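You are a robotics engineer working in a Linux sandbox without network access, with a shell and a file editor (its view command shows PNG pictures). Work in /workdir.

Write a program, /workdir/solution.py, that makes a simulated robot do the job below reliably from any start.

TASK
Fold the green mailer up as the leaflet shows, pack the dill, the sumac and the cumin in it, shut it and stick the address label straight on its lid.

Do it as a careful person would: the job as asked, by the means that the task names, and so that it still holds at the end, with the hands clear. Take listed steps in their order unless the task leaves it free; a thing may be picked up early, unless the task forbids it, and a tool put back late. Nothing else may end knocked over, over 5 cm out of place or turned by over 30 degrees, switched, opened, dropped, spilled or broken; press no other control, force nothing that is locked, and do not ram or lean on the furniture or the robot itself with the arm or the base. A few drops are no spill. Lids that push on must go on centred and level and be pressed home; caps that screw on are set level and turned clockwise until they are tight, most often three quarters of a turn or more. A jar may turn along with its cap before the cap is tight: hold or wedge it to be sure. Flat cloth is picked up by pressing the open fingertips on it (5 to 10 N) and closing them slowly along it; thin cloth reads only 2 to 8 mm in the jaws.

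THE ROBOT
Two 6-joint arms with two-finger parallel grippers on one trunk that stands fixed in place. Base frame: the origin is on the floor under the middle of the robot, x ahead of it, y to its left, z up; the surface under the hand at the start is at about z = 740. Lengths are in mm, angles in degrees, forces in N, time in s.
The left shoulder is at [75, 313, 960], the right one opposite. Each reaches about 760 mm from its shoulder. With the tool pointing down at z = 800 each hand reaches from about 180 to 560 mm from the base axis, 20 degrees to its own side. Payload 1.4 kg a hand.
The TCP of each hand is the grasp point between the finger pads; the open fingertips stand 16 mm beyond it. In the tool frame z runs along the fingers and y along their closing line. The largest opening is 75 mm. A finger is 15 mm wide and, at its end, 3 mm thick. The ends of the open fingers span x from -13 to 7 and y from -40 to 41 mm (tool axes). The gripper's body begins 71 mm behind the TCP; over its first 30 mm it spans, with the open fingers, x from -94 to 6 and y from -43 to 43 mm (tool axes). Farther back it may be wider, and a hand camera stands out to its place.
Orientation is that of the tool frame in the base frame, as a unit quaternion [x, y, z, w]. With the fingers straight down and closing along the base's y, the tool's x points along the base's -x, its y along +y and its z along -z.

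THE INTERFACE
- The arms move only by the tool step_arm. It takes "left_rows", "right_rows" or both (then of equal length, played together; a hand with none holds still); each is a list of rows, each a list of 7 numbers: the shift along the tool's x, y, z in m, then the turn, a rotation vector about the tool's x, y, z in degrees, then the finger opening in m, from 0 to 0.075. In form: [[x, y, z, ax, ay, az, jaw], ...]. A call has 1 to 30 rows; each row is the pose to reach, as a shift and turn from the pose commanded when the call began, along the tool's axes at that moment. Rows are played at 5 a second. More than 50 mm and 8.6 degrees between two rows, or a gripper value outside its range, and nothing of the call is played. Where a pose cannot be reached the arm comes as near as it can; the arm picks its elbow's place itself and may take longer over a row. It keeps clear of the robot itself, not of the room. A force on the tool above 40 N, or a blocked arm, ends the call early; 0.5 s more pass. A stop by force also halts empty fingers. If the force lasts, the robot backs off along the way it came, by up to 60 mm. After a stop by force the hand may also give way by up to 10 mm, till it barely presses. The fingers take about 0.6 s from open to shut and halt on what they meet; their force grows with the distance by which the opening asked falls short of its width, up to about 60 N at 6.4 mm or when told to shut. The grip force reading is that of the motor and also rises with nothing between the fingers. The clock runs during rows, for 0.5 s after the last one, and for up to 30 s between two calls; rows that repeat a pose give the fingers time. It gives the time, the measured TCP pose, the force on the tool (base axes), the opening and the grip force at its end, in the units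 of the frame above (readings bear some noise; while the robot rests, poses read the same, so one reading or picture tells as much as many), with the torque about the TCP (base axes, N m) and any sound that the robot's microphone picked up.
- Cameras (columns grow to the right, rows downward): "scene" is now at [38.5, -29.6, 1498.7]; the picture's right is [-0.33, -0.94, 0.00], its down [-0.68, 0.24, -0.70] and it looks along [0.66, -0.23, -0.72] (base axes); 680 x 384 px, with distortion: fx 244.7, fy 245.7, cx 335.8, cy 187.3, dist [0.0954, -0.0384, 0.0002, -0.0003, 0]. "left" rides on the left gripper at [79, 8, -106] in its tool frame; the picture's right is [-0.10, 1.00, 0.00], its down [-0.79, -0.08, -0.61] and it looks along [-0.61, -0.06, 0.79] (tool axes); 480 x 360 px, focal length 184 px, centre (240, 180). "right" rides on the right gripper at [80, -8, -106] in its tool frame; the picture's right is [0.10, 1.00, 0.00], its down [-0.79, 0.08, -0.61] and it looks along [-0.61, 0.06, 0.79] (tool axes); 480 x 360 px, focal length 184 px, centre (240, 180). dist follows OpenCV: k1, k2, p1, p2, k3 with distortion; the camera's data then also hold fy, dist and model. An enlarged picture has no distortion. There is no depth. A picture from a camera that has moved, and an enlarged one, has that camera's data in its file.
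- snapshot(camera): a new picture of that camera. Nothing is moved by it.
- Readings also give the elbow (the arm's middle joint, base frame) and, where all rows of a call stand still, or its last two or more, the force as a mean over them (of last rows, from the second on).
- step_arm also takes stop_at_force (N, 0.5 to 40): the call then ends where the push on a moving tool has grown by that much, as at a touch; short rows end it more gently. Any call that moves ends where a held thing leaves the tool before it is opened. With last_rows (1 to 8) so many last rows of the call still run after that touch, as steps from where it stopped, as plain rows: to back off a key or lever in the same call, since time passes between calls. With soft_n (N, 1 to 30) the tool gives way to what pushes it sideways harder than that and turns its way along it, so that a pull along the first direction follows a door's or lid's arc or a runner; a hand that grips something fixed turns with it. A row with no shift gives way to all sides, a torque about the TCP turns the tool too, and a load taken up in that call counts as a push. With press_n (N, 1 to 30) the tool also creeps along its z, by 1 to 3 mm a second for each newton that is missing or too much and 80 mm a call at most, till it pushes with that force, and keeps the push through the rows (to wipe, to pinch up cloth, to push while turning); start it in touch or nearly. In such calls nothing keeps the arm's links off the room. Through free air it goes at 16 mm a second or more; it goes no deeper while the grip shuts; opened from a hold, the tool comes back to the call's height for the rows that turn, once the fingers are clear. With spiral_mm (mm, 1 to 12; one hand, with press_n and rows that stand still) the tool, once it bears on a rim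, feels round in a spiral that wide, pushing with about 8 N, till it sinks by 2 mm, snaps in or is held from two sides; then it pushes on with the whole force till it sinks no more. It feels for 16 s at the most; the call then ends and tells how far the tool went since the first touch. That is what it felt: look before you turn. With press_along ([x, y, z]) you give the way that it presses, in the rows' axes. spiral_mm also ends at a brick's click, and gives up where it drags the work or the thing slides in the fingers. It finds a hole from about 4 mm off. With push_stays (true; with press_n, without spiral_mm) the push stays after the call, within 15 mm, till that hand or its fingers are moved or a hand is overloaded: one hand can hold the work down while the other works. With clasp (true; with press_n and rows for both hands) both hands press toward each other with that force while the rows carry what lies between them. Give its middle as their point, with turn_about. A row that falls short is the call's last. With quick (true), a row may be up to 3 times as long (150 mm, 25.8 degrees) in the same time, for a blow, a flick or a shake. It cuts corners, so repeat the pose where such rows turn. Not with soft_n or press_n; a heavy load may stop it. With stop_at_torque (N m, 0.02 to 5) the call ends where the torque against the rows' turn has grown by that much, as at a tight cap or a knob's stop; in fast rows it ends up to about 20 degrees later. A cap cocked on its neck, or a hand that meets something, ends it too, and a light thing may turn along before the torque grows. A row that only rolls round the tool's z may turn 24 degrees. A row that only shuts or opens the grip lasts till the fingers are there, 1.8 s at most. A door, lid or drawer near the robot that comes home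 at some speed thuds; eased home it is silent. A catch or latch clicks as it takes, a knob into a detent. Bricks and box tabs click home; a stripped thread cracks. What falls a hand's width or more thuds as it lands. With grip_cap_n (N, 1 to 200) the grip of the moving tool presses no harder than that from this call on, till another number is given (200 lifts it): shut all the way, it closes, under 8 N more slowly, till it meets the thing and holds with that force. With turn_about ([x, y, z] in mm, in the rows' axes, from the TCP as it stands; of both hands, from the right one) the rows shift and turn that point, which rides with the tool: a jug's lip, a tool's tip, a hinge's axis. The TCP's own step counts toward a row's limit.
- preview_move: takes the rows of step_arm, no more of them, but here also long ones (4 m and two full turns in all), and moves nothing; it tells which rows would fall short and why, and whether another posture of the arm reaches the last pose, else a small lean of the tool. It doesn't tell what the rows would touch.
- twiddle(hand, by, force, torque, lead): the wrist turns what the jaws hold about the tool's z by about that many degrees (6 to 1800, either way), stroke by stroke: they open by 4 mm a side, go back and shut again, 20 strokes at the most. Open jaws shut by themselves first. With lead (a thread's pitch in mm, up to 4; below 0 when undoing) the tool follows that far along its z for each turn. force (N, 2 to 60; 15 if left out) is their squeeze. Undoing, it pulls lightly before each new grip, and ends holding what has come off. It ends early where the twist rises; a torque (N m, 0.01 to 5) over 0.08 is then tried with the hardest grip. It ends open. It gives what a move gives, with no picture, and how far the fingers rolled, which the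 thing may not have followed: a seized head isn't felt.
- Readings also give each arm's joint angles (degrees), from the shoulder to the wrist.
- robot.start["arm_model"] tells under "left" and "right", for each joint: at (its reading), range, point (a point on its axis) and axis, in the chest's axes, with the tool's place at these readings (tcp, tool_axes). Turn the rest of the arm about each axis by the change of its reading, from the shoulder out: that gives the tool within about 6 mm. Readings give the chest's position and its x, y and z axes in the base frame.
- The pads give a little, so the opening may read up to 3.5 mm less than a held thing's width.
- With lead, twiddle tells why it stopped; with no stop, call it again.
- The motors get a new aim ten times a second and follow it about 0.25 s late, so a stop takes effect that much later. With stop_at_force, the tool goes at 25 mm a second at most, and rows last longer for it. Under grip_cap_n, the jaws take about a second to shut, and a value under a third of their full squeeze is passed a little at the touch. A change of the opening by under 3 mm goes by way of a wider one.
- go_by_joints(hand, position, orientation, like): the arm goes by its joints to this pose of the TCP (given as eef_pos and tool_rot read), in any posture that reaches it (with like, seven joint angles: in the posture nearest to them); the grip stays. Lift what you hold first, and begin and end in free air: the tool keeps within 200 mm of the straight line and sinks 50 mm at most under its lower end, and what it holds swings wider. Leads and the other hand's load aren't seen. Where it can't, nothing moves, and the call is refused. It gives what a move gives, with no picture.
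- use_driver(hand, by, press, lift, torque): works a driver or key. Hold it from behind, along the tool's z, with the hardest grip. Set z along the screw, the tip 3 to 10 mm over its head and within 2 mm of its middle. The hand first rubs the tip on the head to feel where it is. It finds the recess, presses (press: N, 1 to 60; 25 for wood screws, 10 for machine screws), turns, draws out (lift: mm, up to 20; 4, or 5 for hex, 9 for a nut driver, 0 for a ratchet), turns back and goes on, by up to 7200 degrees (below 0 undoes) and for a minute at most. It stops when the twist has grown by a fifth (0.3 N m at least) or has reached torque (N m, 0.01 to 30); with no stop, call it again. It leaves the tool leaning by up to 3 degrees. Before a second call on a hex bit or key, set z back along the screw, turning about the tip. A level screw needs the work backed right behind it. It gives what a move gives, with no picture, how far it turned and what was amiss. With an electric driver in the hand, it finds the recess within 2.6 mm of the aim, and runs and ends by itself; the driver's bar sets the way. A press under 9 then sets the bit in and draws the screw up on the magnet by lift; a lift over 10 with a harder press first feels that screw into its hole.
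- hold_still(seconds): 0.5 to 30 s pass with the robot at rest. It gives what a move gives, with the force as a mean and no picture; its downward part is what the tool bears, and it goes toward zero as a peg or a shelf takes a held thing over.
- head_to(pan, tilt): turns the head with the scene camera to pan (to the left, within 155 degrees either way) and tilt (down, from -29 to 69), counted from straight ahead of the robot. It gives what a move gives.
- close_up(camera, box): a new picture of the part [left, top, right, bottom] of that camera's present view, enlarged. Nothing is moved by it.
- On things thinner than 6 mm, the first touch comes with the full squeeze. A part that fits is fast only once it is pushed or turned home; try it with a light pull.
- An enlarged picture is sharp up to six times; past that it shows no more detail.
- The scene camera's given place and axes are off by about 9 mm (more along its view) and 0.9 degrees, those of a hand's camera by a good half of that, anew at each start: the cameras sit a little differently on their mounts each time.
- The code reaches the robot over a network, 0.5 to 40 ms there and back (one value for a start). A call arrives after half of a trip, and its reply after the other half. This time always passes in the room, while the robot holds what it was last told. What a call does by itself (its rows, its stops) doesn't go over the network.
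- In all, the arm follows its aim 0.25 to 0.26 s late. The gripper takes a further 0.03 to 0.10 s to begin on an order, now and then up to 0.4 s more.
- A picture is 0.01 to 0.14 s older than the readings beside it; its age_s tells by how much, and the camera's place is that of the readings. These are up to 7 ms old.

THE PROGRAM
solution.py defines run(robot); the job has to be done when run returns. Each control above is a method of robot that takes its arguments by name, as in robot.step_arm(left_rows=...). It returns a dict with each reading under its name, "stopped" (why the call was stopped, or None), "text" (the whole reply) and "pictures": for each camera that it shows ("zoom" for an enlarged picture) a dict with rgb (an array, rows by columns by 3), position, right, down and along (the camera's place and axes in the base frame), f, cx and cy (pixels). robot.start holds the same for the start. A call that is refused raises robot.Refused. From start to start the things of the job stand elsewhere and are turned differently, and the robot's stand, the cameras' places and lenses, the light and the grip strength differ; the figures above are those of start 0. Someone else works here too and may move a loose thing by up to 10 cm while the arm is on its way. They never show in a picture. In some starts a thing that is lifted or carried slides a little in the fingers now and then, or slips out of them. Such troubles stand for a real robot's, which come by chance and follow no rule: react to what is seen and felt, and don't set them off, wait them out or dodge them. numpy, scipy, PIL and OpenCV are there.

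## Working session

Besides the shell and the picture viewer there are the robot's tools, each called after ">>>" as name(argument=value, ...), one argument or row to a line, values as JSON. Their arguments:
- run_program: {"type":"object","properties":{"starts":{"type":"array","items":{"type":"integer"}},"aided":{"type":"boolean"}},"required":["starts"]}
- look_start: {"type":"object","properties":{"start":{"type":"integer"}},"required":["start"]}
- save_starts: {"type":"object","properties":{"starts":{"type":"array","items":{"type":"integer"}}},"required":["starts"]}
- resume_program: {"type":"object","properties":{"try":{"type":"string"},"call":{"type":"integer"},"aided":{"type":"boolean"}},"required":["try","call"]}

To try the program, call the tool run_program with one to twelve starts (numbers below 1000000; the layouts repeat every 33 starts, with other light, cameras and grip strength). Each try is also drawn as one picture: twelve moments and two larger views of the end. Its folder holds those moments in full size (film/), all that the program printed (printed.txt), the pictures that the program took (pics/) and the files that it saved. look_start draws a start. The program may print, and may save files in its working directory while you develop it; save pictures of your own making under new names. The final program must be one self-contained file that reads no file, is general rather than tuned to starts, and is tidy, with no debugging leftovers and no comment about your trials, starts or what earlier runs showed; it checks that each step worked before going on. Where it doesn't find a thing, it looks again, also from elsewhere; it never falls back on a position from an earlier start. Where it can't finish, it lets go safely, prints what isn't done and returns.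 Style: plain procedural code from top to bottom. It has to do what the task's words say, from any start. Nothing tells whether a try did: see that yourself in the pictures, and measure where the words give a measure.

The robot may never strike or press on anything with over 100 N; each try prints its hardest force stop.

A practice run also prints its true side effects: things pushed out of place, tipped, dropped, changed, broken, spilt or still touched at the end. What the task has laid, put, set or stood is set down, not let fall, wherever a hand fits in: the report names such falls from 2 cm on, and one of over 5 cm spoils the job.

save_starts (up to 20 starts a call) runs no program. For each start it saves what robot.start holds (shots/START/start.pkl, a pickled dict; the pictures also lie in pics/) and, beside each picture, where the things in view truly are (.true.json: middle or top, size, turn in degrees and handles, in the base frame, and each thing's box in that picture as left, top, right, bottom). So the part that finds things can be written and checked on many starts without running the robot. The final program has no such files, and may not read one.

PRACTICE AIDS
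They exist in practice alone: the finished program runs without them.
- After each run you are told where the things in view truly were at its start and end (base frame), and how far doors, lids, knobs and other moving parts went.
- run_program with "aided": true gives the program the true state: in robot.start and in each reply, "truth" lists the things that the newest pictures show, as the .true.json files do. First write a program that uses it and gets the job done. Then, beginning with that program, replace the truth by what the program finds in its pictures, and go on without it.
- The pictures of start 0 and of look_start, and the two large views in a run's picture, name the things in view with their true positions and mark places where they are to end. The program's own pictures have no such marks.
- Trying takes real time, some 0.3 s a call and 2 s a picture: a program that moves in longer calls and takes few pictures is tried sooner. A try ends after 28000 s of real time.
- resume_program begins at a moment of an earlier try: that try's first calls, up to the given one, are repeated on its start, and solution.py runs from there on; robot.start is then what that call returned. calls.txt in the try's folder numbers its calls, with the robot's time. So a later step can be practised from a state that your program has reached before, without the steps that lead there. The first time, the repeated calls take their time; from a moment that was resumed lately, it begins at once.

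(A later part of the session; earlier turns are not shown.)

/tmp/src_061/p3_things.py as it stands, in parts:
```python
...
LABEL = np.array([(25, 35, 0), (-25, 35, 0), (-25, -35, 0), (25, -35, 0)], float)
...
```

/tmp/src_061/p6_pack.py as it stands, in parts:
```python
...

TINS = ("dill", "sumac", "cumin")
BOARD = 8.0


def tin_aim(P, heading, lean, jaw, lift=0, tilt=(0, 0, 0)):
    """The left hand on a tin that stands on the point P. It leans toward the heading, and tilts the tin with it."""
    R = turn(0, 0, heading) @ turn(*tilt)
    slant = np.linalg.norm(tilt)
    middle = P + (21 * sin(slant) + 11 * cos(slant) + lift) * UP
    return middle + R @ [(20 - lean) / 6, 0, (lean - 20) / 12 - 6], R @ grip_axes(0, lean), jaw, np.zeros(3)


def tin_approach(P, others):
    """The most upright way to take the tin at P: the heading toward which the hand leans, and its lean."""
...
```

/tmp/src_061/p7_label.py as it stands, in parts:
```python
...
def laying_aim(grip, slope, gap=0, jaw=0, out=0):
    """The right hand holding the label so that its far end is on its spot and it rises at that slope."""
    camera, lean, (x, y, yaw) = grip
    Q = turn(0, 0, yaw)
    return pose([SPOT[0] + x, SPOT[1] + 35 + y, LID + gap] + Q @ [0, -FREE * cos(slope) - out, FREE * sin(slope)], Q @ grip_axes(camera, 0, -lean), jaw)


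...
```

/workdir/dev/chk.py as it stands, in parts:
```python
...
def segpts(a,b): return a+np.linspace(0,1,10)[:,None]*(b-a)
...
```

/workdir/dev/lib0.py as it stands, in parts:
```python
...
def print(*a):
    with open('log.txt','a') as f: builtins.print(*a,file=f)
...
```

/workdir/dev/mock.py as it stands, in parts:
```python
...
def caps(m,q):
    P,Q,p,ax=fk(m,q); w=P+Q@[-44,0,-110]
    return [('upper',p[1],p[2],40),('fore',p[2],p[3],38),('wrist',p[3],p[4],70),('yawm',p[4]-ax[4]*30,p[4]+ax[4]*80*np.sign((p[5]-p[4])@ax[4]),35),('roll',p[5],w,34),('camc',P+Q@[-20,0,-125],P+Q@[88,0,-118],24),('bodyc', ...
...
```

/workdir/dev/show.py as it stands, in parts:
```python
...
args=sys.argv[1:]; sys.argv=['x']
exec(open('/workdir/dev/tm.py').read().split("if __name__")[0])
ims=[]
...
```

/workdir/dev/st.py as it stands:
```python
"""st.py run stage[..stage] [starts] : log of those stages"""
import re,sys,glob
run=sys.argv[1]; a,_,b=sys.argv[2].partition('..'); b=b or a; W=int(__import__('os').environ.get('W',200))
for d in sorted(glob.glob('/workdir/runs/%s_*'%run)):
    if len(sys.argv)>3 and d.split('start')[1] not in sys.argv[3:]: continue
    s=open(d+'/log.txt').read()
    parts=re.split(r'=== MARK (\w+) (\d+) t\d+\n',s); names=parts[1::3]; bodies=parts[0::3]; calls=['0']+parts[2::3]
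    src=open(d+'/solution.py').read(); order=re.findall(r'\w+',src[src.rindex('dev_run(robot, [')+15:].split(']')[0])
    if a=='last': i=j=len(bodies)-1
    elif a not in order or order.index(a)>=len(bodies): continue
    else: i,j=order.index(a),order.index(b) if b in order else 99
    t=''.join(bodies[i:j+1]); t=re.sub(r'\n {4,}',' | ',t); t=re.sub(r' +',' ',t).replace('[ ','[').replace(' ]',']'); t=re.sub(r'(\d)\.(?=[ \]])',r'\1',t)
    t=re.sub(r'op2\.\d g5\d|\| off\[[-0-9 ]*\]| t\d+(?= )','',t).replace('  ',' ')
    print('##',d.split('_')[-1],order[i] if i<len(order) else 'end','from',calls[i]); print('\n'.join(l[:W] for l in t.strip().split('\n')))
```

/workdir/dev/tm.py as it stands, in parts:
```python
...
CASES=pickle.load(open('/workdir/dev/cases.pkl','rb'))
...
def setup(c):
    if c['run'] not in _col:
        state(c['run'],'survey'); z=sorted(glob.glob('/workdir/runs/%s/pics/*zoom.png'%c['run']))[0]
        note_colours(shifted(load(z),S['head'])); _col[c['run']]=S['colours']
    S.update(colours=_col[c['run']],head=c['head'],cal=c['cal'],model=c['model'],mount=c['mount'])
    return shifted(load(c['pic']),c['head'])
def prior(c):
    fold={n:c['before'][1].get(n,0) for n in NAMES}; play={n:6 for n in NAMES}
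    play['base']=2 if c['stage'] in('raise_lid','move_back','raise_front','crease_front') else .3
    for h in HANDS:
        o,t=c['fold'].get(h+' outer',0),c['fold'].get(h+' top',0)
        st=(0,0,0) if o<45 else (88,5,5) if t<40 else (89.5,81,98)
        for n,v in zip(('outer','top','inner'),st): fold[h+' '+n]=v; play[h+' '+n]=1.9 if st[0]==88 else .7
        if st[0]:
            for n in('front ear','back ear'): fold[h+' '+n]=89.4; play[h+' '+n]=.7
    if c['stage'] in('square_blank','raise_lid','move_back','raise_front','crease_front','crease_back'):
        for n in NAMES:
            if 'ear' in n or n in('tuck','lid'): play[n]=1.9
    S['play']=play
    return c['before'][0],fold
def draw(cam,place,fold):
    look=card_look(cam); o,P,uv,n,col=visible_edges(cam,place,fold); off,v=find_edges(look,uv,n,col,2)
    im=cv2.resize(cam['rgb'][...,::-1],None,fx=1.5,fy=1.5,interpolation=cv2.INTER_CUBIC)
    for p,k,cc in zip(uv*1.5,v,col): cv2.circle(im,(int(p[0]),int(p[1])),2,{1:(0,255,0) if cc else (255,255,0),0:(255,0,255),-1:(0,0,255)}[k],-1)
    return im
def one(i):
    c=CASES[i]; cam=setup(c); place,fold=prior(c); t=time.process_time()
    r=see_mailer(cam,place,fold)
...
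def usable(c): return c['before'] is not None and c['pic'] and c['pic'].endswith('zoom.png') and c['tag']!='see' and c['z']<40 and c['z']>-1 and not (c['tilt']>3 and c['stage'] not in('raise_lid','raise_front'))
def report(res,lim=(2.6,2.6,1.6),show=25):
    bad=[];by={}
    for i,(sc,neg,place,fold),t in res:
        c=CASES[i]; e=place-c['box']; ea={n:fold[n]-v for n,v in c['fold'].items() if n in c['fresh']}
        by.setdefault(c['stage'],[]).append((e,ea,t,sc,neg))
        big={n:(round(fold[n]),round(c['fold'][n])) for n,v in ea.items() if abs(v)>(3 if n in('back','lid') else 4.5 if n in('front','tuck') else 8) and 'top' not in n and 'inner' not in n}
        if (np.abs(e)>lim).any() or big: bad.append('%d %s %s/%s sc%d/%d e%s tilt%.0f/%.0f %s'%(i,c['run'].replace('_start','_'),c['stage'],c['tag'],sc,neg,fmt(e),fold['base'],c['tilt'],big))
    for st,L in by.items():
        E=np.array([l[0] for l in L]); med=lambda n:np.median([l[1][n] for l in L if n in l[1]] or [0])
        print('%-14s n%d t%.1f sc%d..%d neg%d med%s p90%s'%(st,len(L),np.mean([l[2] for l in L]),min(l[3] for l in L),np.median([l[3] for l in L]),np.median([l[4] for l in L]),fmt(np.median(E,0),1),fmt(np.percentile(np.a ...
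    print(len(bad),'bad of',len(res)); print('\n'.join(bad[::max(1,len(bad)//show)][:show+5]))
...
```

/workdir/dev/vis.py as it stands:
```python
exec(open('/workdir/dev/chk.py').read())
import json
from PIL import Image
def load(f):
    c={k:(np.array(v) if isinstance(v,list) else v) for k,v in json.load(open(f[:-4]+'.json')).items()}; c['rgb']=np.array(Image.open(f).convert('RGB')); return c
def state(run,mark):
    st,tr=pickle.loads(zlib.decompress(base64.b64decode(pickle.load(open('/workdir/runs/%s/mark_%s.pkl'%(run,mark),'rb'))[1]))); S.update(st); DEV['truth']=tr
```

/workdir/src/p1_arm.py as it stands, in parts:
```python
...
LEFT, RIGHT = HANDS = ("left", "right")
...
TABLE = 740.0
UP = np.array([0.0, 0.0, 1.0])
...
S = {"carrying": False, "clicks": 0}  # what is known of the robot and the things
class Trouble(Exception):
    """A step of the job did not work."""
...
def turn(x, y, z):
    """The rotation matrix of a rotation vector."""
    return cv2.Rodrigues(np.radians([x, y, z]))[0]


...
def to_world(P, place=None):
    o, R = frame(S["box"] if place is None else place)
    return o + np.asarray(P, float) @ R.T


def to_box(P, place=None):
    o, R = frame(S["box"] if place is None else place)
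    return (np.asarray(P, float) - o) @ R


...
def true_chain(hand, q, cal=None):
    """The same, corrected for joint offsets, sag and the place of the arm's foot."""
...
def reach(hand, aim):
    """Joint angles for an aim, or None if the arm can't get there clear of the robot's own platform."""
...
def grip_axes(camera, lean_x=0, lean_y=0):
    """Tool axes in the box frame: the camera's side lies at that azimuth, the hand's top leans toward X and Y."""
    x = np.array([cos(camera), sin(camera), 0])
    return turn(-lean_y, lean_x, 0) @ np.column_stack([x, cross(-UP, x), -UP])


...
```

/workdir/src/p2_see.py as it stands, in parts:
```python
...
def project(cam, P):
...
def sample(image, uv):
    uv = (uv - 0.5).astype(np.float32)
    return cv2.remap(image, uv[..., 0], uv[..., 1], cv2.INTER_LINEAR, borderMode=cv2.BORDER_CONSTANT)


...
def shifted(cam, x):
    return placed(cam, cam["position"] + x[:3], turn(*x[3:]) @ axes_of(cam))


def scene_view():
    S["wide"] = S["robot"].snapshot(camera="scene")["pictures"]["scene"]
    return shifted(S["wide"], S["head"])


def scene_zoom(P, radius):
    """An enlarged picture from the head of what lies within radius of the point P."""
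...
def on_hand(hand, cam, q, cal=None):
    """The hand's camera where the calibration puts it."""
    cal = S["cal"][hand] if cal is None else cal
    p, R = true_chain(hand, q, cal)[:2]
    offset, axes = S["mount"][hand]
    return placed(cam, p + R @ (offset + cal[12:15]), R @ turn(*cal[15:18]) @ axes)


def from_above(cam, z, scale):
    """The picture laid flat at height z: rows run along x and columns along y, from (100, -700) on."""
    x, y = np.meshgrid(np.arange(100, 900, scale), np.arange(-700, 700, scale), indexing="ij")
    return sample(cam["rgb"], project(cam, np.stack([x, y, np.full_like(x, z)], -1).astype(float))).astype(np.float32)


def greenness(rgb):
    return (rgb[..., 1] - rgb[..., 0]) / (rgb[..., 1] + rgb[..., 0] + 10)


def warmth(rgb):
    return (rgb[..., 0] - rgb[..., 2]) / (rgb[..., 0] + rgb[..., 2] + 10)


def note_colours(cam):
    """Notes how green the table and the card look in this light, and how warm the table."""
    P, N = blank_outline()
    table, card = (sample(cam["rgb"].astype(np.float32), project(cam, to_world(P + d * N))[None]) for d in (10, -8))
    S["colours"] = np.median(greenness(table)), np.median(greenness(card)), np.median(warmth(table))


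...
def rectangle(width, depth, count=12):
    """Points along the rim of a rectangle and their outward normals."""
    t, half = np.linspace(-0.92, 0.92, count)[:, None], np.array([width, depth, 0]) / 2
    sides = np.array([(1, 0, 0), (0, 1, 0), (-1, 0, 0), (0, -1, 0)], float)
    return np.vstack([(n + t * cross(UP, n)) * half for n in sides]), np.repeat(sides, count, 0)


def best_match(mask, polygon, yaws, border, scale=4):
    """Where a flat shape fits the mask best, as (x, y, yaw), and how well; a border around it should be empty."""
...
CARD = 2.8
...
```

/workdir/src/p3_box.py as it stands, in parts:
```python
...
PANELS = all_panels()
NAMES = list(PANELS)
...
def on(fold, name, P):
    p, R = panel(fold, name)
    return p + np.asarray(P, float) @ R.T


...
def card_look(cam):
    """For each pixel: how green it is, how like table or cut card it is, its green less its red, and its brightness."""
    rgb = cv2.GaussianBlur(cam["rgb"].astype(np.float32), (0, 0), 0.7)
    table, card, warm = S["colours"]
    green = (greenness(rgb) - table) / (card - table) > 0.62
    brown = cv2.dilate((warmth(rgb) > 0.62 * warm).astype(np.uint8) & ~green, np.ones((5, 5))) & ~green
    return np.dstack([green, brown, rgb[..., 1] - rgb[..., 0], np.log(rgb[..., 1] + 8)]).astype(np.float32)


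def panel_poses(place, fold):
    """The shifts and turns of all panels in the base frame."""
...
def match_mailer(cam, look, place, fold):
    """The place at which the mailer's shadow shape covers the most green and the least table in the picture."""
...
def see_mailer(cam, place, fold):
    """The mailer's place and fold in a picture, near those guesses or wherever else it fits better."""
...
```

View /tmp/c.png

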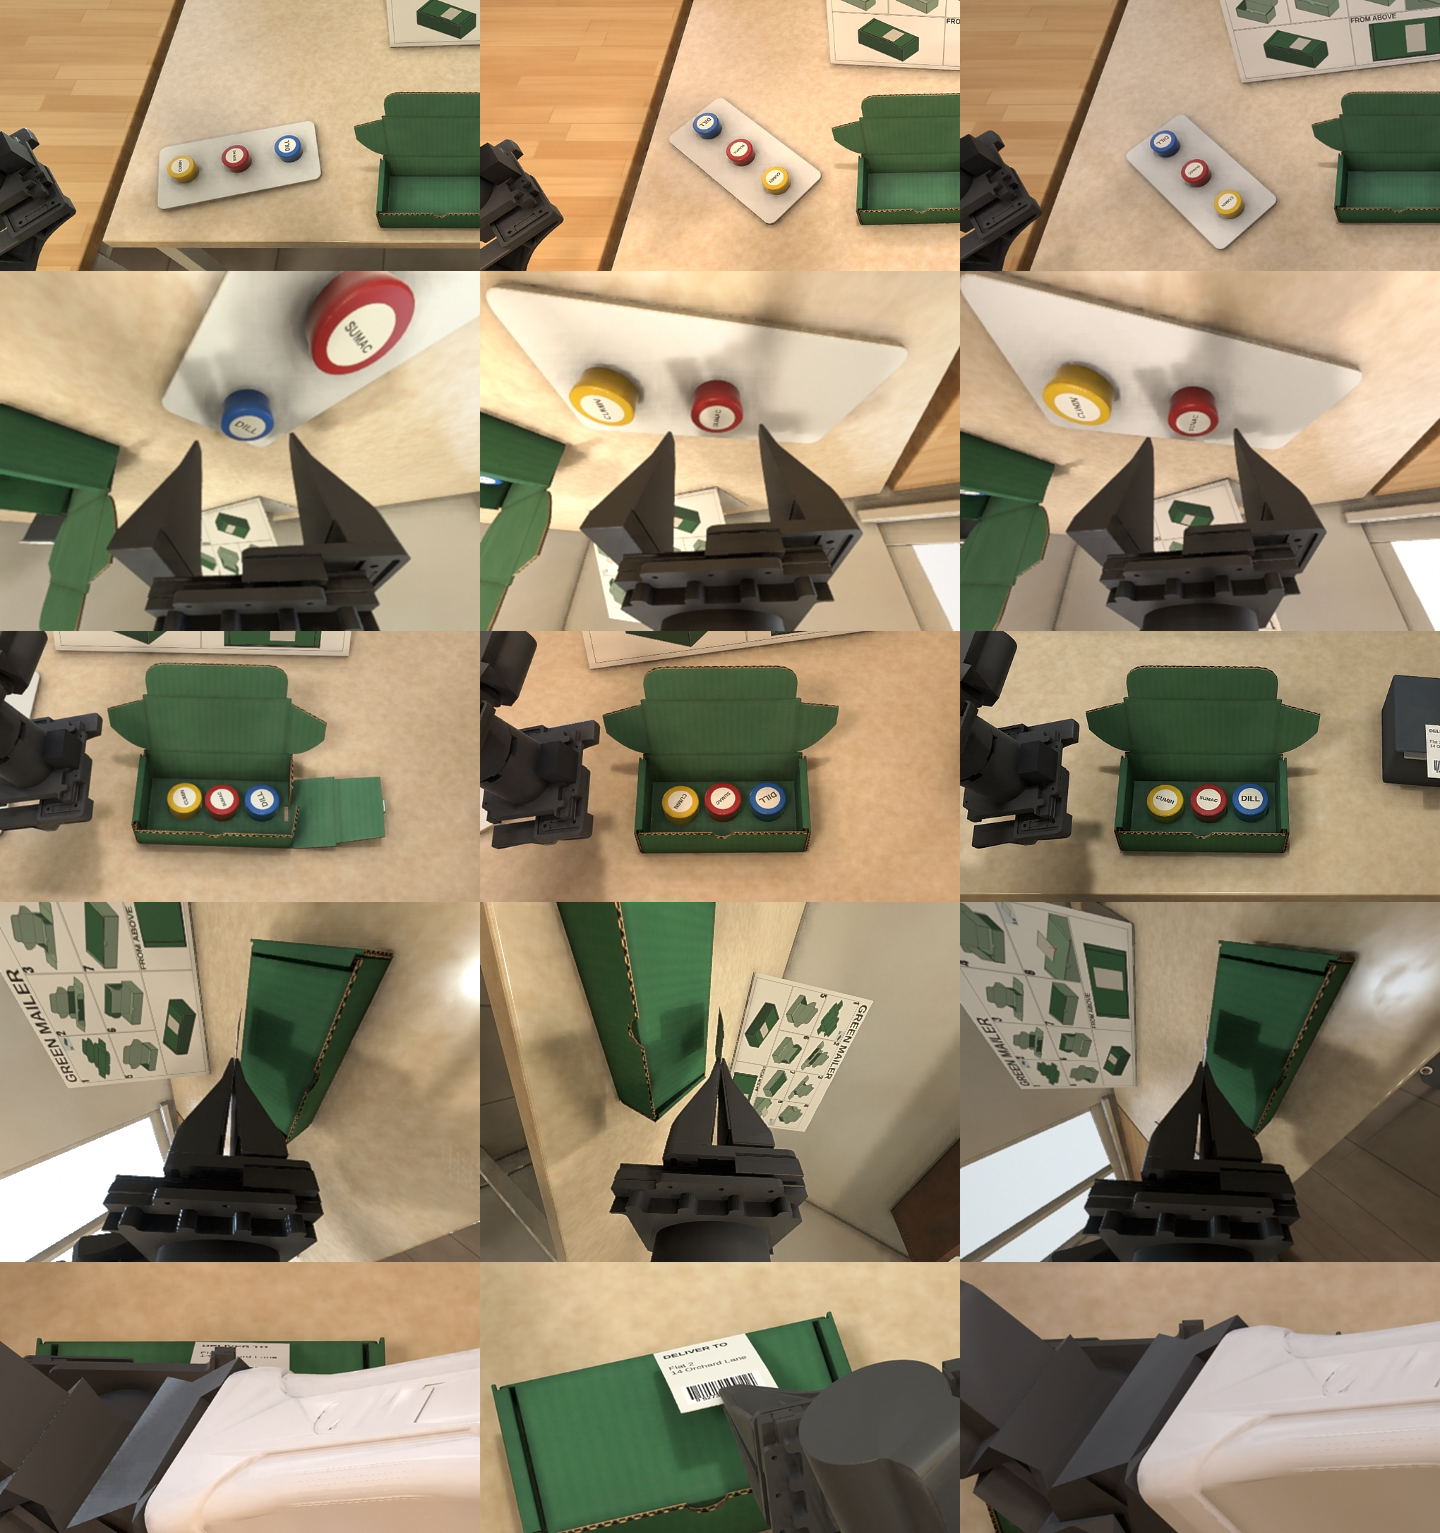

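```bash
cd /workdir && for d in runs/05[4-9]* runs/06*; do if grep -q "^grip " $d/log.txt; then echo $d; grep -A8 "^lean " $d/log.txt | grep -E "^lean|label|^grip" | cut -c1-110 | head -4; grep "label \[" $d/log.txt | tail -1 | cut -c1-100; fi; done; W=150 python3 dev/st.py 061 take_label 27; cat dev/chk.py | head -50
```

```text
runs/060_start19
lean 50
     label [17 9 95] yaw -1.0 tilt 43 z [71 119] 
grip (0, 50, array([2.2, 2.1, 1. ]))
     label [19 10 87] yaw 0.0 tilt 43 z [63 110] 
     label [21 2 54] yaw 0.0 tilt 3 z [52 56] 
runs/061_start18
lean 60
     label [17 5 92] yaw 0.0 tilt 33 z [74 111] 
grip (180, 60, array([2.2, 2.8, 0. ]))
     label [18 6 82] yaw 0.0 tilt 33 z [63 101] 
     label [18 3 54] yaw 1.0 tilt 3 z [52 56] 
runs/061_start27
lean 45
     label [15 11 98] yaw -1.0 tilt 48 z [72 124] 
grip (0, 45, array([4.4, 2.3, 1. ]))
     label [20 14 89] yaw 0.0 tilt 48 z [64 115] 
     label [22 4 54] yaw 1.0 tilt 3 z [53 56] 
runs/061_start7
lean 45
     label [18 9 97] yaw -1.0 tilt 48 z [71 123] 
grip (0, 45, array([0.5, 4.5, 1. ]))
     label [18 14 91] yaw 0.0 tilt 48 z [65 117] 
     label [21 2 54] yaw 0.0 tilt 3 z [52 56] 
## start27 take_label from 570
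label [479.8 -333.1 -94.4 75] 0 60
seen [478.7 -334.9 -93.4 85.2] 1.0
seen [479.6 -336.1 -93.5 83.3] 1.0 | label [353 67 75] yaw -7.0 tilt 0 z [75 76] 
#579 pinched R[353 48 88] e[-1 2 1] F[-1 1 0] | label [353 68 81] yaw -7.0 tilt 0 z [75 88] 
#582 peeled R[354 55 144] e[-1 -1 -3] F[0 0 -3] | label [354 75 127] yaw -7.0 tilt 34 z [108 147]
"""offline checks with the real code base: exec this file"""
import sys,pickle,glob,builtins
sys.path.insert(0,'/workdir/dev')
import geo
for f in sorted(glob.glob('/workdir/src/p[0-8]*.py'))+['/workdir/src/aids.py']: exec(open(f).read())
log=print
def note_miss(*a): pass
_st=pickle.load(open('/workdir/shots/27/start.pkl','rb'))
S.update(reply=_st,model={h:arm_model(_st,h) for h in HANDS},cal={h:np.r_[np.zeros(18),.4,0,0] for h in HANDS},box=np.array([372,20,-90.]),fold={},edge=np.array([270,0.]))
SHORT={v:k for k,v in LONG.items()}
def ik(h,aim):
    best=None; d=aim[0]-S['model'][h]['point'][0]; a=np.degrees(np.arctan2(d[1],d[0]))
    for j6 in(0,-80,80):
        q,e=solve(h,aim[0],aim[1],np.array([a,40,90,45,90,j6]))
        if best is None or e<best[1]: best=(q,e)
        if e<.2: break
    return best
def caps(h,q):
    P,Q,p,ax=true_chain(h,q); w=P+Q@[-44,0,-110]; s=np.sign((p[5]-p[4])@ax[4]) or 1
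    return [('fore',p[2],p[3],38),('wrist',p[3],p[4],45),('yawm',p[4]-ax[4]*30,p[4]+ax[4]*80*s,35),('roll',p[5],w,34),('camc',P+Q@[-20,0,-125],P+Q@[88,0,-118],24),('bodyc',P+Q@[-70,0,-90],P+Q@[-20,0,-90],40)]
def segpts(a,b): return a+np.linspace(0,1,10)[:,None]*(b-a)
def cardpts(A):
    out={}
    for k,(p,R) in geo.panel_poses(A).items():
        V=geo.BP[k][::2]; out[k]=p+np.vstack([segpts(a,b) for a in V for b in V])@R.T
    return out
def check(fold,lim=18,show=None,**aims):
    A={SHORT.get(k,k):v for k,v in fold.items()}; B=frame(S['box'])[1]
    H={h[0].upper():(to_box(a[0]),B.T@a[1],a[2]) for h,a in aims.items()}
    D=geo.dists(A,H,lim); seen={}
    for x,a,b in D: seen.setdefault((a[0],a[1:4] in('tip',),b[0] if b[0] in 'LR' else b),'%s-%s %.0f'%(a,b,x))
    out=list(seen.values()); C={}; CP=cardpts(A)
    for h,a in aims.items():
        q,e=ik(h,a); C[h]=caps(h,q)
        if e>1: out.append('%s IK %.0f %s'%(h,e,q.round(0)))
        for n,u,v,r in C[h]:
            P=segpts(u,v); g=np.linalg.norm(np.maximum(np.c_[P[:,0]-160,np.abs(P[:,1])-440,P[:,2]-880],0),axis=1).min()-r
            if g<12: out.append('%s-platform %.0f'%(h[0]+n,g))
            if n in('camc','bodyc'): continue
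            g=min((np.linalg.norm(to_box(P)[:,None]-V,axis=2).min()-r,k) for k,V in CP.items())
            if g[0]<lim+12: out.append('%s-%s %.0f'%(h[0]+n,g[1],g[0]))
    if len(C)==2:
        g=min((np.linalg.norm(segpts(a[1],a[2])[:,None]-segpts(b[1],b[2]),axis=2).min()-a[3]-b[3],a[0],b[0]) for a in C[LEFT] for b in C[RIGHT])
        if g[0]<40: out.append('arms %.0f %s %s'%g)
    if show is not None: show.append(geo.draw(A,H))
    return ', '.join(out)
```

```bash
cd /workdir && cat > /tmp/vis1.py <<'E'
exec(open('/workdir/dev/vis.py').read())
state('061_start27','survey'); eye=shifted(S['wide'],S['head'])['position']; print(eye)
S['cal']={h:np.r_[np.zeros(18),.4,0,0] for h in HANDS}
for camera,byaw in((0,-90),(180,-70)):
  for dx,yaw,lean,gap in((0,0,50,30),(0,30,50,30),(0,45,50,30),(0,60,50,30),(0,75,45,30),(40,45,50,30),(0,-25,50,30)):
    row=[]
    for box in((400,-40),(400,15),(400,70),(400,130),(430,15)):
        S['box']=np.array([*box,byaw],float)
        aim=laying_aim((camera,lean,np.array([dx,0,yaw])),90-lean,gap); q=reach(RIGHT,aim)
        if q is None: row.append('--'); continue
        tip,R=aim[:2]; L=tip+np.array([(x,0,z) for x in(-25,0,25) for z in(15,35,55)])@R.T
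        ray=np.concatenate([L+t*(eye-L) for t in np.linspace(0.02,.7,60)]).reshape(60,9,3)
        P,Q,p,ax=true_chain(RIGHT,q); g=np.full(9,99.)
        for n,u,v,r in caps(RIGHT,q)+[('up',p[1],p[2],45)]:
            g=np.minimum(g,np.linalg.norm(ray[:,:,None]-segpts(u,v),axis=3).min((0,2))-r)
        row.append('%d(%.0f)'%((g>8).sum(),g.min()))
    print(camera,dx,yaw,lean,row)
E
python3 /tmp/vis1.py
```

```text
[  35.6   -5.9 1464.7]
0 0 0 50 ['4(-1)', '5(-1)', '7(0)', '8(3)', '2(-5)']
0 0 30 50 ['2(-14)', '0(-20)', '0(-26)', '2(-14)', '0(-26)']
0 0 45 50 ['9(22)', '8(5)', '4(-13)', '0(-24)', '8(7)']
0 0 60 50 ['9(36)', '9(29)', '9(22)', '9(8)', '9(27)']
0 0 75 45 ['--', '--', '--', '9(17)', '--']
0 40 45 50 ['9(27)', '9(20)', '8(0)', '2(-19)', '9(17)']
0 0 -25 50 ['0(-19)', '0(-9)', '9(10)', '--', '0(-10)']
180 0 0 50 ['9(12)', '8(6)', '4(-12)', '0(-32)', '8(3)']
180 0 30 50 ['9(39)', '9(32)', '9(25)', '9(16)', '9(32)']
180 0 45 50 ['9(52)', '9(45)', '9(39)', '9(31)', '9(46)']
180 0 60 50 ['9(62)', '9(57)', '9(51)', '9(45)', '9(57)']
180 0 75 45 ['9(65)', '9(61)', '9(57)', '9(52)', '9(62)']
180 40 45 50 ['9(55)', '9(50)', '9(44)', '9(36)', '9(50)']
180 0 -25 50 ['--', '--', '--', '--', '--']
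```

```bash
cd /workdir && cat > /tmp/r1.py <<'E'
exec(open('/workdir/dev/vis.py').read())
L=pickle.load(open('/workdir/dev/layouts.pkl','rb'))
sh=S['model'][LEFT]['point'][0]; print(sh)
rows=[]
for k,v in (L.items() if isinstance(L,dict) else enumerate(L)):
    T=v['T']
    for n in TINS:
        c=np.array(T[n]['centre'],float); rows.append((np.linalg.norm(c[:2]-sh[:2]),k,n,c))
rows.sort(key=lambda r:-r[0])
for d,k,n,c in rows[:7]+rows[-2:]:
    try: a=tin_approach(c-[0,0,11],[])
    except Trouble: a=None
    print(round(d),k,n,c,a)
for d in range(600,760,20):
    P=np.array([sh[0]+d,sh[1],748.]); out=[]
    for lean in(35,45,50):
        q=reach(LEFT,tin_aim(P,180,lean,60)); out.append(None if q is None else int(q[2]))
    for lean in(55,65,75):
        q=reach(LEFT,(P+[0,0,22],turn(0,0,180)@grip_axes(90,lean),0,np.zeros(3))); out.append(None if q is None else int(q[2]))
    print(d,out)
E
python3 /tmp/r1.py
```

```text
[ 60.1 299.9 919. ]
728 20 dill [785. 365. 759.] None
651 4 dill [711. 281. 759.] (np.float64(163.33472622626925), 45)
646 20 sumac [705. 337. 759.] (np.float64(-176.70972730185647), 40)
638 15 dill [698. 320. 759.] (np.float64(-193.1974376996535), 40)
637 13 cumin [694. 366. 759.] (np.float64(-189.04932201344943), 40)
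616 5 cumin [671. 376. 759.] (np.float64(-187.90167238701693), 35)
604 11 dill [664. 326. 759.] (np.float64(-192.52762399171283), 30)
311 16 cumin [367. 349. 759.] (np.float64(-200.9154021974166), 20)
308 6 dill [363. 353. 759.] (np.float64(-200.0618258366965), 20)
600 [60, 79, 85, 100, 105, 106]
620 [48, 70, 77, 94, 99, 100]
640 [27, 59, 68, 86, 92, 94]
660 [None, 46, 58, 79, 85, 87]
680 [None, 23, 44, 70, 77, 80]
700 [None, None, None, 60, 68, 71]
720 [None, None, None, 47, 58, 61]
740 [None, None, None, 24, 45, 50]
```

```bash
cd /workdir && python3 - <<'E'
import re
s=open('src/p2_see.py').read()
s=s.replace('''look in this light, and how warm the table."""''','''look in this light, and how warm and how bright the table."""''')
s=s.replace("np.median(greenness(card)), np.median(warmth(table))","np.median(greenness(card)), np.median(warmth(table)), np.median(table[..., 0])")
open('src/p2_see.py','w').write(s)
s=open('src/p3_box.py').read()
s=s.replace('''    table, card, warm = S["colours"]
    green = (greenness(rgb) - table) / (card - table) > 0.62
    brown = cv2.dilate((warmth(rgb) > 0.62 * warm).astype(np.uint8) & ~green, np.ones((5, 5))) & ~green
''','''    table, card, warm, bright = S["colours"]
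    green = (greenness(rgb) - table) / (card - table) > 0.62
    brown = (warmth(rgb) > 0.62 * warm) & (rgb[..., 0] > 0.38 * bright) & ~green
    brown = cv2.dilate(brown.astype(np.uint8), np.ones((5, 5))) & ~green
''')
open('src/p3_box.py','w').write(s)
s=open('dev/tm.py').read()
a=s.index('def prior(c)'); b=s.index('def draw(')
s=s[:a]+'''def prior(c):
    fold={n:c['before'][1].get(n,0) for n in NAMES}; free=['front','back','lid']; st,tag,T=c['stage'],c['tag'],c['fold']
    for n in NAMES:
        if 'ear' in n or 'wing' in n: fold[n]=87 if T.get(n,0)>45 else 0
    fold['tuck']=88 if T['lid']>80 else 71 if T.get('tuck',0)>30 else 0
    if T['lid']>80: fold['lid']=91
    for h in HANDS:
        o,t=T.get(h+' outer',0),T.get(h+' top',0)
        for n,v in zip(('outer','top','inner'),(0,0,0) if o<45 else (88,5,5) if t<40 else (89.5,81,98)): fold[h+' '+n]=v
    if tag=='raise_lid': fold['back']=16 if T['back']<25 else 50
    if tag=='raise_front': fold['front']=60; free+=['base']
    if tag=='crease_front': fold['front']=78
    if tag=='crease_back': fold['back']=79
    if tag=='hold_ears' and T['back']>85: fold['back']=89
    if tag=='fold_ear': free+=[n for n in NAMES if 'ear' in n and fold[n] and c['before'][1].get(n,0)<45]
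    if tag=='fold_wing': free+=[n for n in NAMES if 'wing' in n and fold[n]]
    if tag in('fold_tuck','lower_lid') and fold['tuck']: free+=['tuck']
    if tag=='lower_lid': fold['lid']=44
    S['play']={n:6 if n in free else .3 if n=='base' else 1.2 for n in NAMES}
    return c['before'][0],fold
'''+s[b:]
s=s.replace("if n in c['fresh']}","if n in c['fresh'] and (prior(c) and S['play'][n]>2)}")
s=s.replace("if (np.abs(e)>lim).any() or big:","if (np.abs(e)>lim).any() or big or sc<25 or neg>.3*sc:").replace("lim=(2.6,2.6,1.6)","lim=(3.5,3,2)")
open('dev/tm.py','w').write(s)
E
time OMP_NUM_THREADS=1 OPENBLAS_NUM_THREADS=1 python3 dev/tm.py '06[01]'
```

```text
square_blank   n58 t0.4 sc89..121 neg0 med[1 -0.5 0] p90[1.5 1.1 0.6] f-0.3 b-0.2 l+0.0 t+0.0
raise_lid      n34 t1.0 sc72..146 neg1 med[1.3 0.5 -0.4] p90[8.7 9.5 2.5] f-0.5 b+3.7 l-3.9 t+0.0
move_back      n48 t0.5 sc93..128 neg0 med[0.6 -0.2 0] p90[1.2 1 0.8] f+0.0 b+0.3 l+0.0 t+0.0
raise_front    n14 t0.9 sc84..124 neg15 med[0.5 0 0] p90[1.4 0.9 0.5] f+0.4 b-1.1 l+0.0 t+0.0
crease_front   n11 t0.5 sc224..255 neg0 med[0.5 0 0.2] p90[1 0.9 0.4] f+0.4 b+0.0 l+0.0 t+0.0
crease_back    n11 t0.5 sc222..255 neg4 med[0.7 -0.1 0.1] p90[1.2 1.2 0.6] f+0.4 b+0.0 l+0.0 t+0.0
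last           n6 t0.9 sc69..184 neg10 med[1.1 -0.5 -0.2] p90[1.5 1.3 0.6] f-0.5 b+0.3 l+0.4 t+0.0
left_ears      n41 t0.5 sc140..179 neg3 med[0.4 0.1 0] p90[1.2 0.9 0.7] f+0.4 b-0.9 l+1.4 t+0.0
right_ears     n36 t0.5 sc124..167 neg2 med[0.7 -0.1 0.1] p90[1.2 1.1 0.7] f+0.1 b-0.9 l+1.4 t+0.0
hold_ears      n20 t0.5 sc126..149 neg3 med[0.8 -0.5 0] p90[1.3 1.2 0.6] f+0.4 b-0.6 l+1.0 t+0.0
roll_left      n8 t0.4 sc134..175 neg21 med[0.5 -0.1 -0.2] p90[1.3 1.4 0.8] f+0.5 b+0.0 l+0.0 t+0.0
change_hands   n16 t0.8 sc97..117 neg4 med[0.5 -0.3 0.2] p90[1.7 1.3 0.6] f+0.3 b-0.4 l+0.0 t+0.0
roll_right     n8 t0.5 sc129..149 neg12 med[1.2 0.2 -0.1] p90[1.9 0.9 0.8] f-0.4 b+0.0 l+0.0 t+0.0
free_box       n11 t0.3 sc127..218 neg6 med[1.1 -0.9 -0.2] p90[2.3 1.3 0.8] f-0.2 b-0.9 l+2.0 t+0.0
pack           n21 t0.3 sc212..225 neg6 med[0.8 -0.3 0] p90[2 1 0.6] f-0.1 b-0.3 l+1.2 t+0.0
fold_tuck      n10 t0.5 sc198..218 neg8 med[0.5 -0.1 0.3] p90[1.7 0.8 0.8] f-0.4 b+0.2 l+0.6 t+0.0
right_wing     n14 t0.4 sc146..180 neg6 med[0.5 0.1 0.3] p90[2 0.7 0.6] f-0.6 b+0.9 l-0.3 t+0.0
left_wing      n12 t0.3 sc125..168 neg3 med[0.5 0.2 0] p90[1.9 0.5 0.5] f-0.1 b+1.2 l-1.0 t+0.0
lower_lid      n5 t0.5 sc195..211 neg3 med[-0.1 -0.1 0.4] p90[1.4 0.6 0.6] f+0.0 b+0.0 l-1.3 t+0.3
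shut           n5 t1.3 sc190..192 neg7 med[1.1 0.1 0] p90[1.4 0.4 0.6] f+0.0 b+0.0 l-0.4 t+0.0
lay_label      n12 t0.7 sc179..193 neg5 med[0.8 -0.3 0.1] p90[1.9 0.6 0.6] f-0.3 b-0.9 l-0.3 t+0.0
turn_for_label n2 t0.7 sc201..202 neg1 med[1.1 0.4 -0.2] p90[1.1 0.4 0.3] f+0.6 b+0.0 l+0.0 t+0.0
26 bad of 403
697 060_12 raise_lid/raise_lid sc103/47 e[9 9 -2] tilt0/8 {'lid': (-3, 1)}
714 060_13 raise_lid/raise_lid sc111/47 e[11 9 -4] tilt0/7 {'back': (9, 1), 'lid': (-7, 1)}
721 060_18 raise_lid/raise_lid sc106/46 e[10 9 -2] tilt0/8 {'back': (9, 2), 'lid': (-5, 1)}
729 060_19 raise_lid/raise_lid sc126/29 e[6 7 -2] tilt0/8 {'back': (9, 1), 'lid': (-6, 1)}
730 060_19 raise_lid/raise_lid sc72/53 e[-1 -1 0] tilt0/21 {'back': (8, 35), 'lid': (8, 0)}
792 060_24 raise_lid/raise_lid sc132/26 e[7 7 -2] tilt0/7 {'back': (7, 1), 'lid': (-4, 1)}
805 060_24 left_ears/fold_ear sc180/2 e[0 -1 0] tilt0/0 {'left front ear': (87, 95)}
809 060_24 right_ears/fold_ear sc194/1 e[1 -1 0] tilt0/0 {'back': (70, 73)}
842 060_27 raise_lid/raise_lid sc93/41 e[7 10 -3] tilt0/7 {'back': (10, 1), 'lid': (-6, 1)}
851 060_29 raise_lid/raise_lid sc100/50 e[11 12 -4] tilt-0/8 {'lid': (-8, 1)}
858 060_3 raise_lid/raise_lid sc118/26 e[5 9 -2] tilt0/7 {'back': (10, 2), 'lid': (-5, 1)}
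899 060_7 raise_lid/raise_lid sc105/45 e[9 10 -2] tilt-0/8 {'lid': (-7, 1)}
908 061_0 raise_lid/raise_lid sc132/2 e[1 0 0] tilt0/1 {'lid': (2, 5)}
926 061_0 right_ears/fold_ear sc173/1 e[1 0 1] tilt-0/0 {'right front ear': (87, 95)}
942 061_12 raise_lid/raise_lid sc146/1 e[2 1 0] tilt0/1 {'back': (12, 8), 'lid': (0, 6)}
975 061_13 raise_lid/raise_lid sc131/13 e[4 4 -2] tilt-0/3 {'back': (10, 6), 'lid': (0, 4)}
983 061_18 raise_lid/raise_lid sc138/1 e[2 1 -1] tilt-0/1 {'back': (12, 8), 'lid': (0, 6)}
999 061_18 right_ears/fold_ear sc175/0 e[1 0 0] tilt0/0 {'right front ear': (87, 96)}
1046 061_2 raise_lid/raise_lid sc122/2 e[1 1 -1] tilt-0/1 {'back': (12, 8), 'lid': (1, 6)}
1100 061_22 raise_lid/raise_lid sc146/0 e[3 2 0] tilt0/2 {'back': (11, 7), 'lid': (-1, 5)}
1160 061_27 raise_lid/raise_lid sc141/1 e[1 1 0] tilt0/1 {'lid': (1, 5)}
1227 061_29 raise_lid/raise_lid sc164/1 e[1 1 -1] tilt0/1 {'lid': (2, 6)}
1232 061_29 raise_front/raise_front sc151/11 e[-6 0 -1] tilt36/35 {}
1238 061_7 raise_lid/raise_lid sc138/3 e[1 -1 1] tilt0/0 {'lid': (2, 6)}
1249 061_7 left_ears/fold_ear sc187/1 e[0 0 0] tilt0/0 {'back': (66, 70)}
1250 061_7 left_ears/fold_ear sc180/0 e[0 0 0] tilt0/0 {'left front ear': (87, 95)}
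real	2m5.705s
user	3m45.544s
sys	0m3.824s
```

```bash
cd /workdir && python3 - <<'E'
s=open('src/p3_box.py').read()
s+='''

def zoom_on_mailer():
    corners = np.vstack([p + part["corners"] @ R.T for part, p, R in zip(PANELS.values(), *panel_poses(S["box"], S["fold"]))])
    middle, cam = (corners.min(0) + corners.max(0)) / 2, shifted(S["wide"], S["head"])
    extent = np.abs(project(cam, corners) - project(cam, middle)).max(0) * [0.6, 1]
    return scene_zoom(middle, max(115, 1.1 * extent.max() * np.linalg.norm(middle - cam["position"]) / cam["f"] + 20))


def locate(*creases):
    """Finds the mailer from the head, with the angles of its three long creases and of those that are named."""
    free, last = ("front", "back", "lid") + creases, S["box"]
    S["play"] = {name: 6 if name in free else 0.3 if name == "base" else 1.2 for name in NAMES}
    for _ in range(4):
        score, against, place, fold = see_mailer(zoom_on_mailer(), S["box"], S["fold"])
        note_look(score, against, place, fold, free)
        if score > max(35, 2 * against):
            moved, S["box"] = np.linalg.norm(place[:2] - S["box"][:2]), place
            S["fold"].update({name: fold[name] for name in free})
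            if moved < 35:
                return
        else:
            cam = scene_view()
            S["box"] = match_mailer(cam, card_look(cam), S["box"], S["fold"])
    S["box"] = last
    raise Trouble("the mailer was not found")
'''
open('src/p3_box.py','w').write(s)
s=open('src/p3_things.py').read()
s='''

# ---------------------------------------------------------------- finding the tins

TINS = ("dill", "sumac", "cumin")
TIN = 22.0  # a tin's height
BOARD = 8.0  # the thickness of the board that the tins stand on


def paint(name, rgb):
    """From 0 to 1, how like that tin's paint each pixel is: dill is blue, sumac red and cumin yellow."""
    r, g, b = np.moveaxis(rgb, -1, 0)
    tint = {"dill": (b - g) / (b + g + 20) + 0.22, "sumac": (r - g) / (r + g + 20),
            "cumin": (np.minimum(g, 2 * g - 0.7 * r) - b) / (g + b + 20) * (r > g)}[name]
    return np.clip((tint - 0.25) / 0.15, 0, 1)


def whiteness(rgb):
    """Where a picture from the head shows something whiter than the table."""
    return (warmth(rgb) < 0.68 * S["colours"][2]) & (rgb[..., 0] > 0.6 * S["colours"][3])


def search_board(cam):
    """The place of the white board that the tins stand on."""
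    top = from_above(cam, TABLE + BOARD, 4)
    mask = whiteness(top) | (sum(paint(name, top) for name in TINS) > 0.5)
    mask[:, :190] = mask[:, 330:] = False
    return best_match(cv2.morphologyEx(mask.astype(np.uint8), cv2.MORPH_CLOSE, np.ones((3, 3))),
                      LABEL * [120 / 50, 260 / 70, 0], range(-90, 90, 3), 12)


def see_tin(cam, name, P, span):
    """The tin's foot within span of the point P and at its height, and how well the painted ring on its top fits."""
    x, y = np.meshgrid(*[np.arange(-span - 30, span + 31.0)] * 2, indexing="ij")
    points = P + np.stack([x, y, np.full_like(x, TIN)], -1)
    top = paint(name, sample(cam["rgb"].astype(np.float32), project(cam, points)))
    radius = np.hypot(*np.mgrid[-30:31, -30:31])
    ring, label, around = (radius > 15.5) & (radius < 20.5), radius < 14, (radius > 23) & (radius < 30)
    weights = ring / ring.sum() - 0.5 * label / label.sum() - 0.5 * around / around.sum()
    _, share, _, (column, row) = cv2.minMaxLoc(cv2.matchTemplate(top, weights.astype(np.float32), cv2.TM_CCORR))
    return points[row + 30, column + 30] - TIN * UP, share


def in_mailer(P):
    return (np.abs(to_box(P)[:2]) < [85, 45]).all()


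def tin_in(cam, name, near, span):
    """The same in a picture from the head, for a tin that may stand on the board, on the table or in the mailer."""
    P = see_tin(cam, name, np.r_[near[:2], TABLE + CARD], span)[0]
    around = sample(cam["rgb"].astype(np.float32), project(cam, P + rectangle(60, 60)[0])[None])
    P[2] = TABLE + (CARD if in_mailer(P) else BOARD if whiteness(around).mean() > 0.3 else 0)
    return see_tin(cam, name, P, 12)
'''+s
open('src/p3_things.py','w').write(s)
s=open('src/p6_pack.py').read()
s=s.replace('TINS = ("dill", "sumac", "cumin")\nBOARD = 8.0\n\n\n','')
open('src/p6_pack.py','w').write(s)
E
cat > /tmp/t2.py <<'E'
import sys; sys.argv=['x']
exec(open('/workdir/dev/tm.py').read().split("if __name__")[0])
R={}
done=set()
for c in CASES:
    if c['tag'] in('tins','board'):
        if (c['run'],c['tag']) in done: continue
        done.add((c['run'],c['tag']))
        cam=setup(c); S['box']=c['box']
        wide=shifted(load(c['prev']),c['head']); b=c['things']['white parcel board']
        pl,sh=search_board(wide); R.setdefault('board',[]).append([*(pl[:2]-b['mine'][:2]),(pl[2]-b['yaw']-c['dyaw']+90)%180-90,sh])
        for n in TINS:
            P,sh=tin_in(cam,n,pl,230); R.setdefault(n,[]).append([*(P-c['things'][n]['mine']+[0,0,11]),sh])
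    if c['tag']=='pack_tin' :
        cam=setup(c); S['box']=c['box']
        for n in TINS:
            if in_mailer(c['things'][n]['mine']):
                P,sh=tin_in(cam,n,to_world([0,0,0]),150); R.setdefault('in '+n,[]).append([*(P-c['things'][n]['mine']+[0,0,11]),sh])
            else: R.setdefault('absent '+n,[]).append([0,0,0,tin_in(cam,n,to_world([0,0,0]),110)[1]])
    if c['tag']=='over tin':
        setup(c); cam=on_hand(LEFT,load(c['pic']),c['q'][LEFT]); tip=c['aim'][LEFT][0]
        n=min(TINS,key=lambda n:np.linalg.norm(c['things'][n]['mine']-tip)); T=c['things'][n]['mine']-[0,0,11]
        P,sh=see_tin(cam,n,T,25); R.setdefault('hand '+n,[]).append([*(P-T),sh])
np.set_printoptions(precision=2)
for k,v in R.items():
    v=np.array(v); print(k,len(v),'min',v.min(0),'med',np.median(v,0),'max',v.max(0))
E
python3 /tmp/t2.py
```

```text
Traceback (most recent call last):
  File "/tmp/t2.py", line 10, in <module>
    wide=shifted(load(c['prev']),c['head']); b=c['things']['white parcel board']
                 ~~~~^^^^^^^^^^^
  File "<string>", line 5, in load
TypeError: 'NoneType' object is not subscriptable
```

```bash
cd /workdir && sed -i "s/if c\['tag'\] in('tins','board'):/if c['tag'] in('tins','board') and c['prev']:/" /tmp/t2.py && python3 /tmp/t2.py; python3 - <<'E'
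import pickle
C=pickle.load(open('/workdir/dev/cases.pkl','rb'))
print([(c['run'][:3],c['pic'] and c['pic'][-12:],c['prev'] and c['prev'][-12:]) for c in C if c['tag']=='tins'][::9])
E
```

```text
[('058', '66_scene.png', None), ('058', '77_scene.png', '376_zoom.png'), ('058', '67_scene.png', None), ('059', '66_scene.png', None), ('060', '65_scene.png', None), ('060', '74_scene.png', '373_zoom.png'), ('061', '067_zoom.png', '66_scene.png'), ('061', '065_zoom.png', '64_scene.png')]Traceback (most recent call last):
  File "/tmp/t2.py", line 10, in <module>
    wide=shifted(load(c['prev']),c['head']); b=c['things']['white parcel board']
                                               ~~~~~~~~~~~^^^^^^^^^^^^^^^^^^^^^^
KeyError: 'white parcel board'
```

```bash
cd /workdir && sed -i "s/ and c\['prev'\]:/ and c['prev'] and 'zoom' in c['pic']:/; s/b=c\['things'\]\['white parcel board'\]/b=[v for k,v in c['things'].items() if 'board' in k][0]; R.setdefault('n '+b['name'],[]).append([0])/" /tmp/t2.py && python3 /tmp/t2.py; python3 - <<'E'
import pickle
from collections import Counter
L=pickle.load(open('/workdir/dev/layouts.pkl','rb'))
print(Counter(k for v in (L.values() if isinstance(L,dict) else L) for k in v['T'] if 'mailer ' not in k))
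E
```

```text
Counter({'green mailer': 33, 'dill': 33, 'sumac': 33, 'cumin': 33, 'address label': 33, 'label feeder': 12, 'white parcel board': 12})Traceback (most recent call last):
  File "/tmp/t2.py", line 10, in <module>
    wide=shifted(load(c['prev']),c['head']); b=[v for k,v in c['things'].items() if 'board' in k][0]; R.setdefault('n '+b['name'],[]).append([0])
                                               ~~~~~~~~~~~~~~~~~~~~~~~~~~~~~~~~~~~~~~~~~~~~~~~~~~^^^
IndexError: list index out of range
```

```bash
cd /workdir && sed -i "s/b=\[v for k,v in c\['things'\].items() if 'board' in k\]\[0\]; R.setdefault('n '+b\['name'\],\[\]).append(\[0\])/b=c['things']['sumac']/" /tmp/t2.py && python3 /tmp/t2.py
```

```text
in dill 30 min [-1.28 -0.97 -0.2   0.95] med [-0.28  0.02 -0.2   0.98] max [ 0.64  1.16 -0.2   0.99]
absent sumac 10 min [0. 0. 0. 0.] med [0. 0. 0. 0.] max [0.   0.   0.   0.01]
absent cumin 21 min [0. 0. 0. 0.] med [0.   0.   0.   0.01] max [0.   0.   0.   0.04]
in sumac 20 min [-2.   -1.97 -0.2   0.93] med [-0.05 -0.5  -0.2   0.96] max [ 0.91  0.15 -0.2   0.99]
in cumin 9 min [-2.09 -1.99 -0.2   0.91] med [ 0.22 -1.04 -0.2   0.93] max [ 1.47 -0.91 -0.2   0.97]
board 14 min [-3.85 -5.13 -0.64  0.82] med [ 2.   -2.98  0.65  0.86] max [150.17 204.34  38.39   0.92]
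dill 14 min [-4.85 -5.23  0.    0.65] med [-2.31 -3.84  0.    0.83] max [ 1.73 -1.65  0.    0.88]
sumac 14 min [-4.55 -8.15  0.    0.32] med [-3.5  -4.32  0.    0.66] max [ 0.84 -2.98  0.    0.75]
cumin 14 min [-25.4   -7.11   0.     0.12] med [-2.88 -4.95  0.    0.6 ] max [ 1.25 18.62  0.    0.85]
hand dill 6 min [-2.    0.    0.    0.67] med [0.   1.5  0.   0.77] max [5.   2.   0.   0.89]
hand sumac 5 min [-2.    2.    0.    0.57] med [-1.    2.    0.    0.67] max [5.   3.   0.   0.68]
hand cumin 5 min [-2.    0.    0.    0.51] med [-1.    1.    0.    0.68] max [7.  2.  0.  0.7]
```

```bash
cd /workdir && cat > /tmp/t3.py <<'E'
import sys; sys.argv=['x']
exec(open('/workdir/dev/tm.py').read().split("if __name__")[0])
done=set(); ims=[]
for c in CASES:
    if c['tag'] in('tins','board') and c['prev'] and 'zoom' in c['pic'] and (c['run'],c['tag']) not in done:
        done.add((c['run'],c['tag'])); cam=setup(c); S['box']=c['box']
        wide=shifted(load(c['prev']),c['head']); pl,sh=search_board(wide); b=c['things']['sumac']
        shs=[tin_in(cam,n,b['mine'],230)[1] for n in TINS]
        if min(shs)<.55 or np.abs(pl[:2]-b['mine'][:2]).max()>10:
            print(c['run'],pl,b['mine'],shs)
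            rgb=cam['rgb'].astype(np.float32)
            top=from_above(wide,748,4)
            ims.append(np.hstack([cam['rgb'][:,60:560,::-1],(np.dstack([paint(n,rgb) for n in('dill','cumin','sumac')])*255).astype(np.uint8)[:,60:560],cv2.resize(np.dstack([whiteness(top)*255]*3).astype(np.uint8)[::-1,::-1],(672,384))]))
cv2.imwrite('/tmp/c.png',np.vstack(ims[:4]))
E
python3 /tmp/t3.py
```

```text
061_start12 [628. 556. -90.] [533.8 414.5 759. ] [0.8359470367431641, 0.5410230755805969, 0.5972785949707031]Traceback (most recent call last):
  File "/tmp/t3.py", line 13, in <module>
    ims.append(np.hstack([cam['rgb'][:,60:560,::-1],(np.dstack([paint(n,rgb) for n in('dill','cumin','sumac')])*255).astype(np.uint8)[:,60:560],cv2.resize(np.dstack([whiteness(top)*255]*3).astype(np.uint8)[::-1,::-1],(672,384))]))
               ~~~~~~~~~^^^^^^^^^^^^^^^^^^^^^^^^^^^^^^^^^^^^^^^^^^^^^^^^^^^^^^^^^^^^^^^^^^^^^^^^^^^^^^^^^^^^^^^^^^^^^^^^^^^^^^^^^^^^^^^^^^^^^^^^^^^^^^^^^^^^^^^^^^^^^^^^^^^^^^^^^^^^^^^^^^^^^^^^^^^^^^^^^^^^^^^^^^^^^^^^^^^^^^^^^^^^^
    return _nx.concatenate(arrs, 1, dtype=dtype, casting=casting)
           ~~~~~~~~~~~~~~~^^^^^^^^^^^^^^^^^^^^^^^^^^^^^^^^^^^^^^^
ValueError: all the input array dimensions except for the concatenation axis must match exactly, but along dimension 0, the array at index 0 has size 385 and the array at index 2 has size 384
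```

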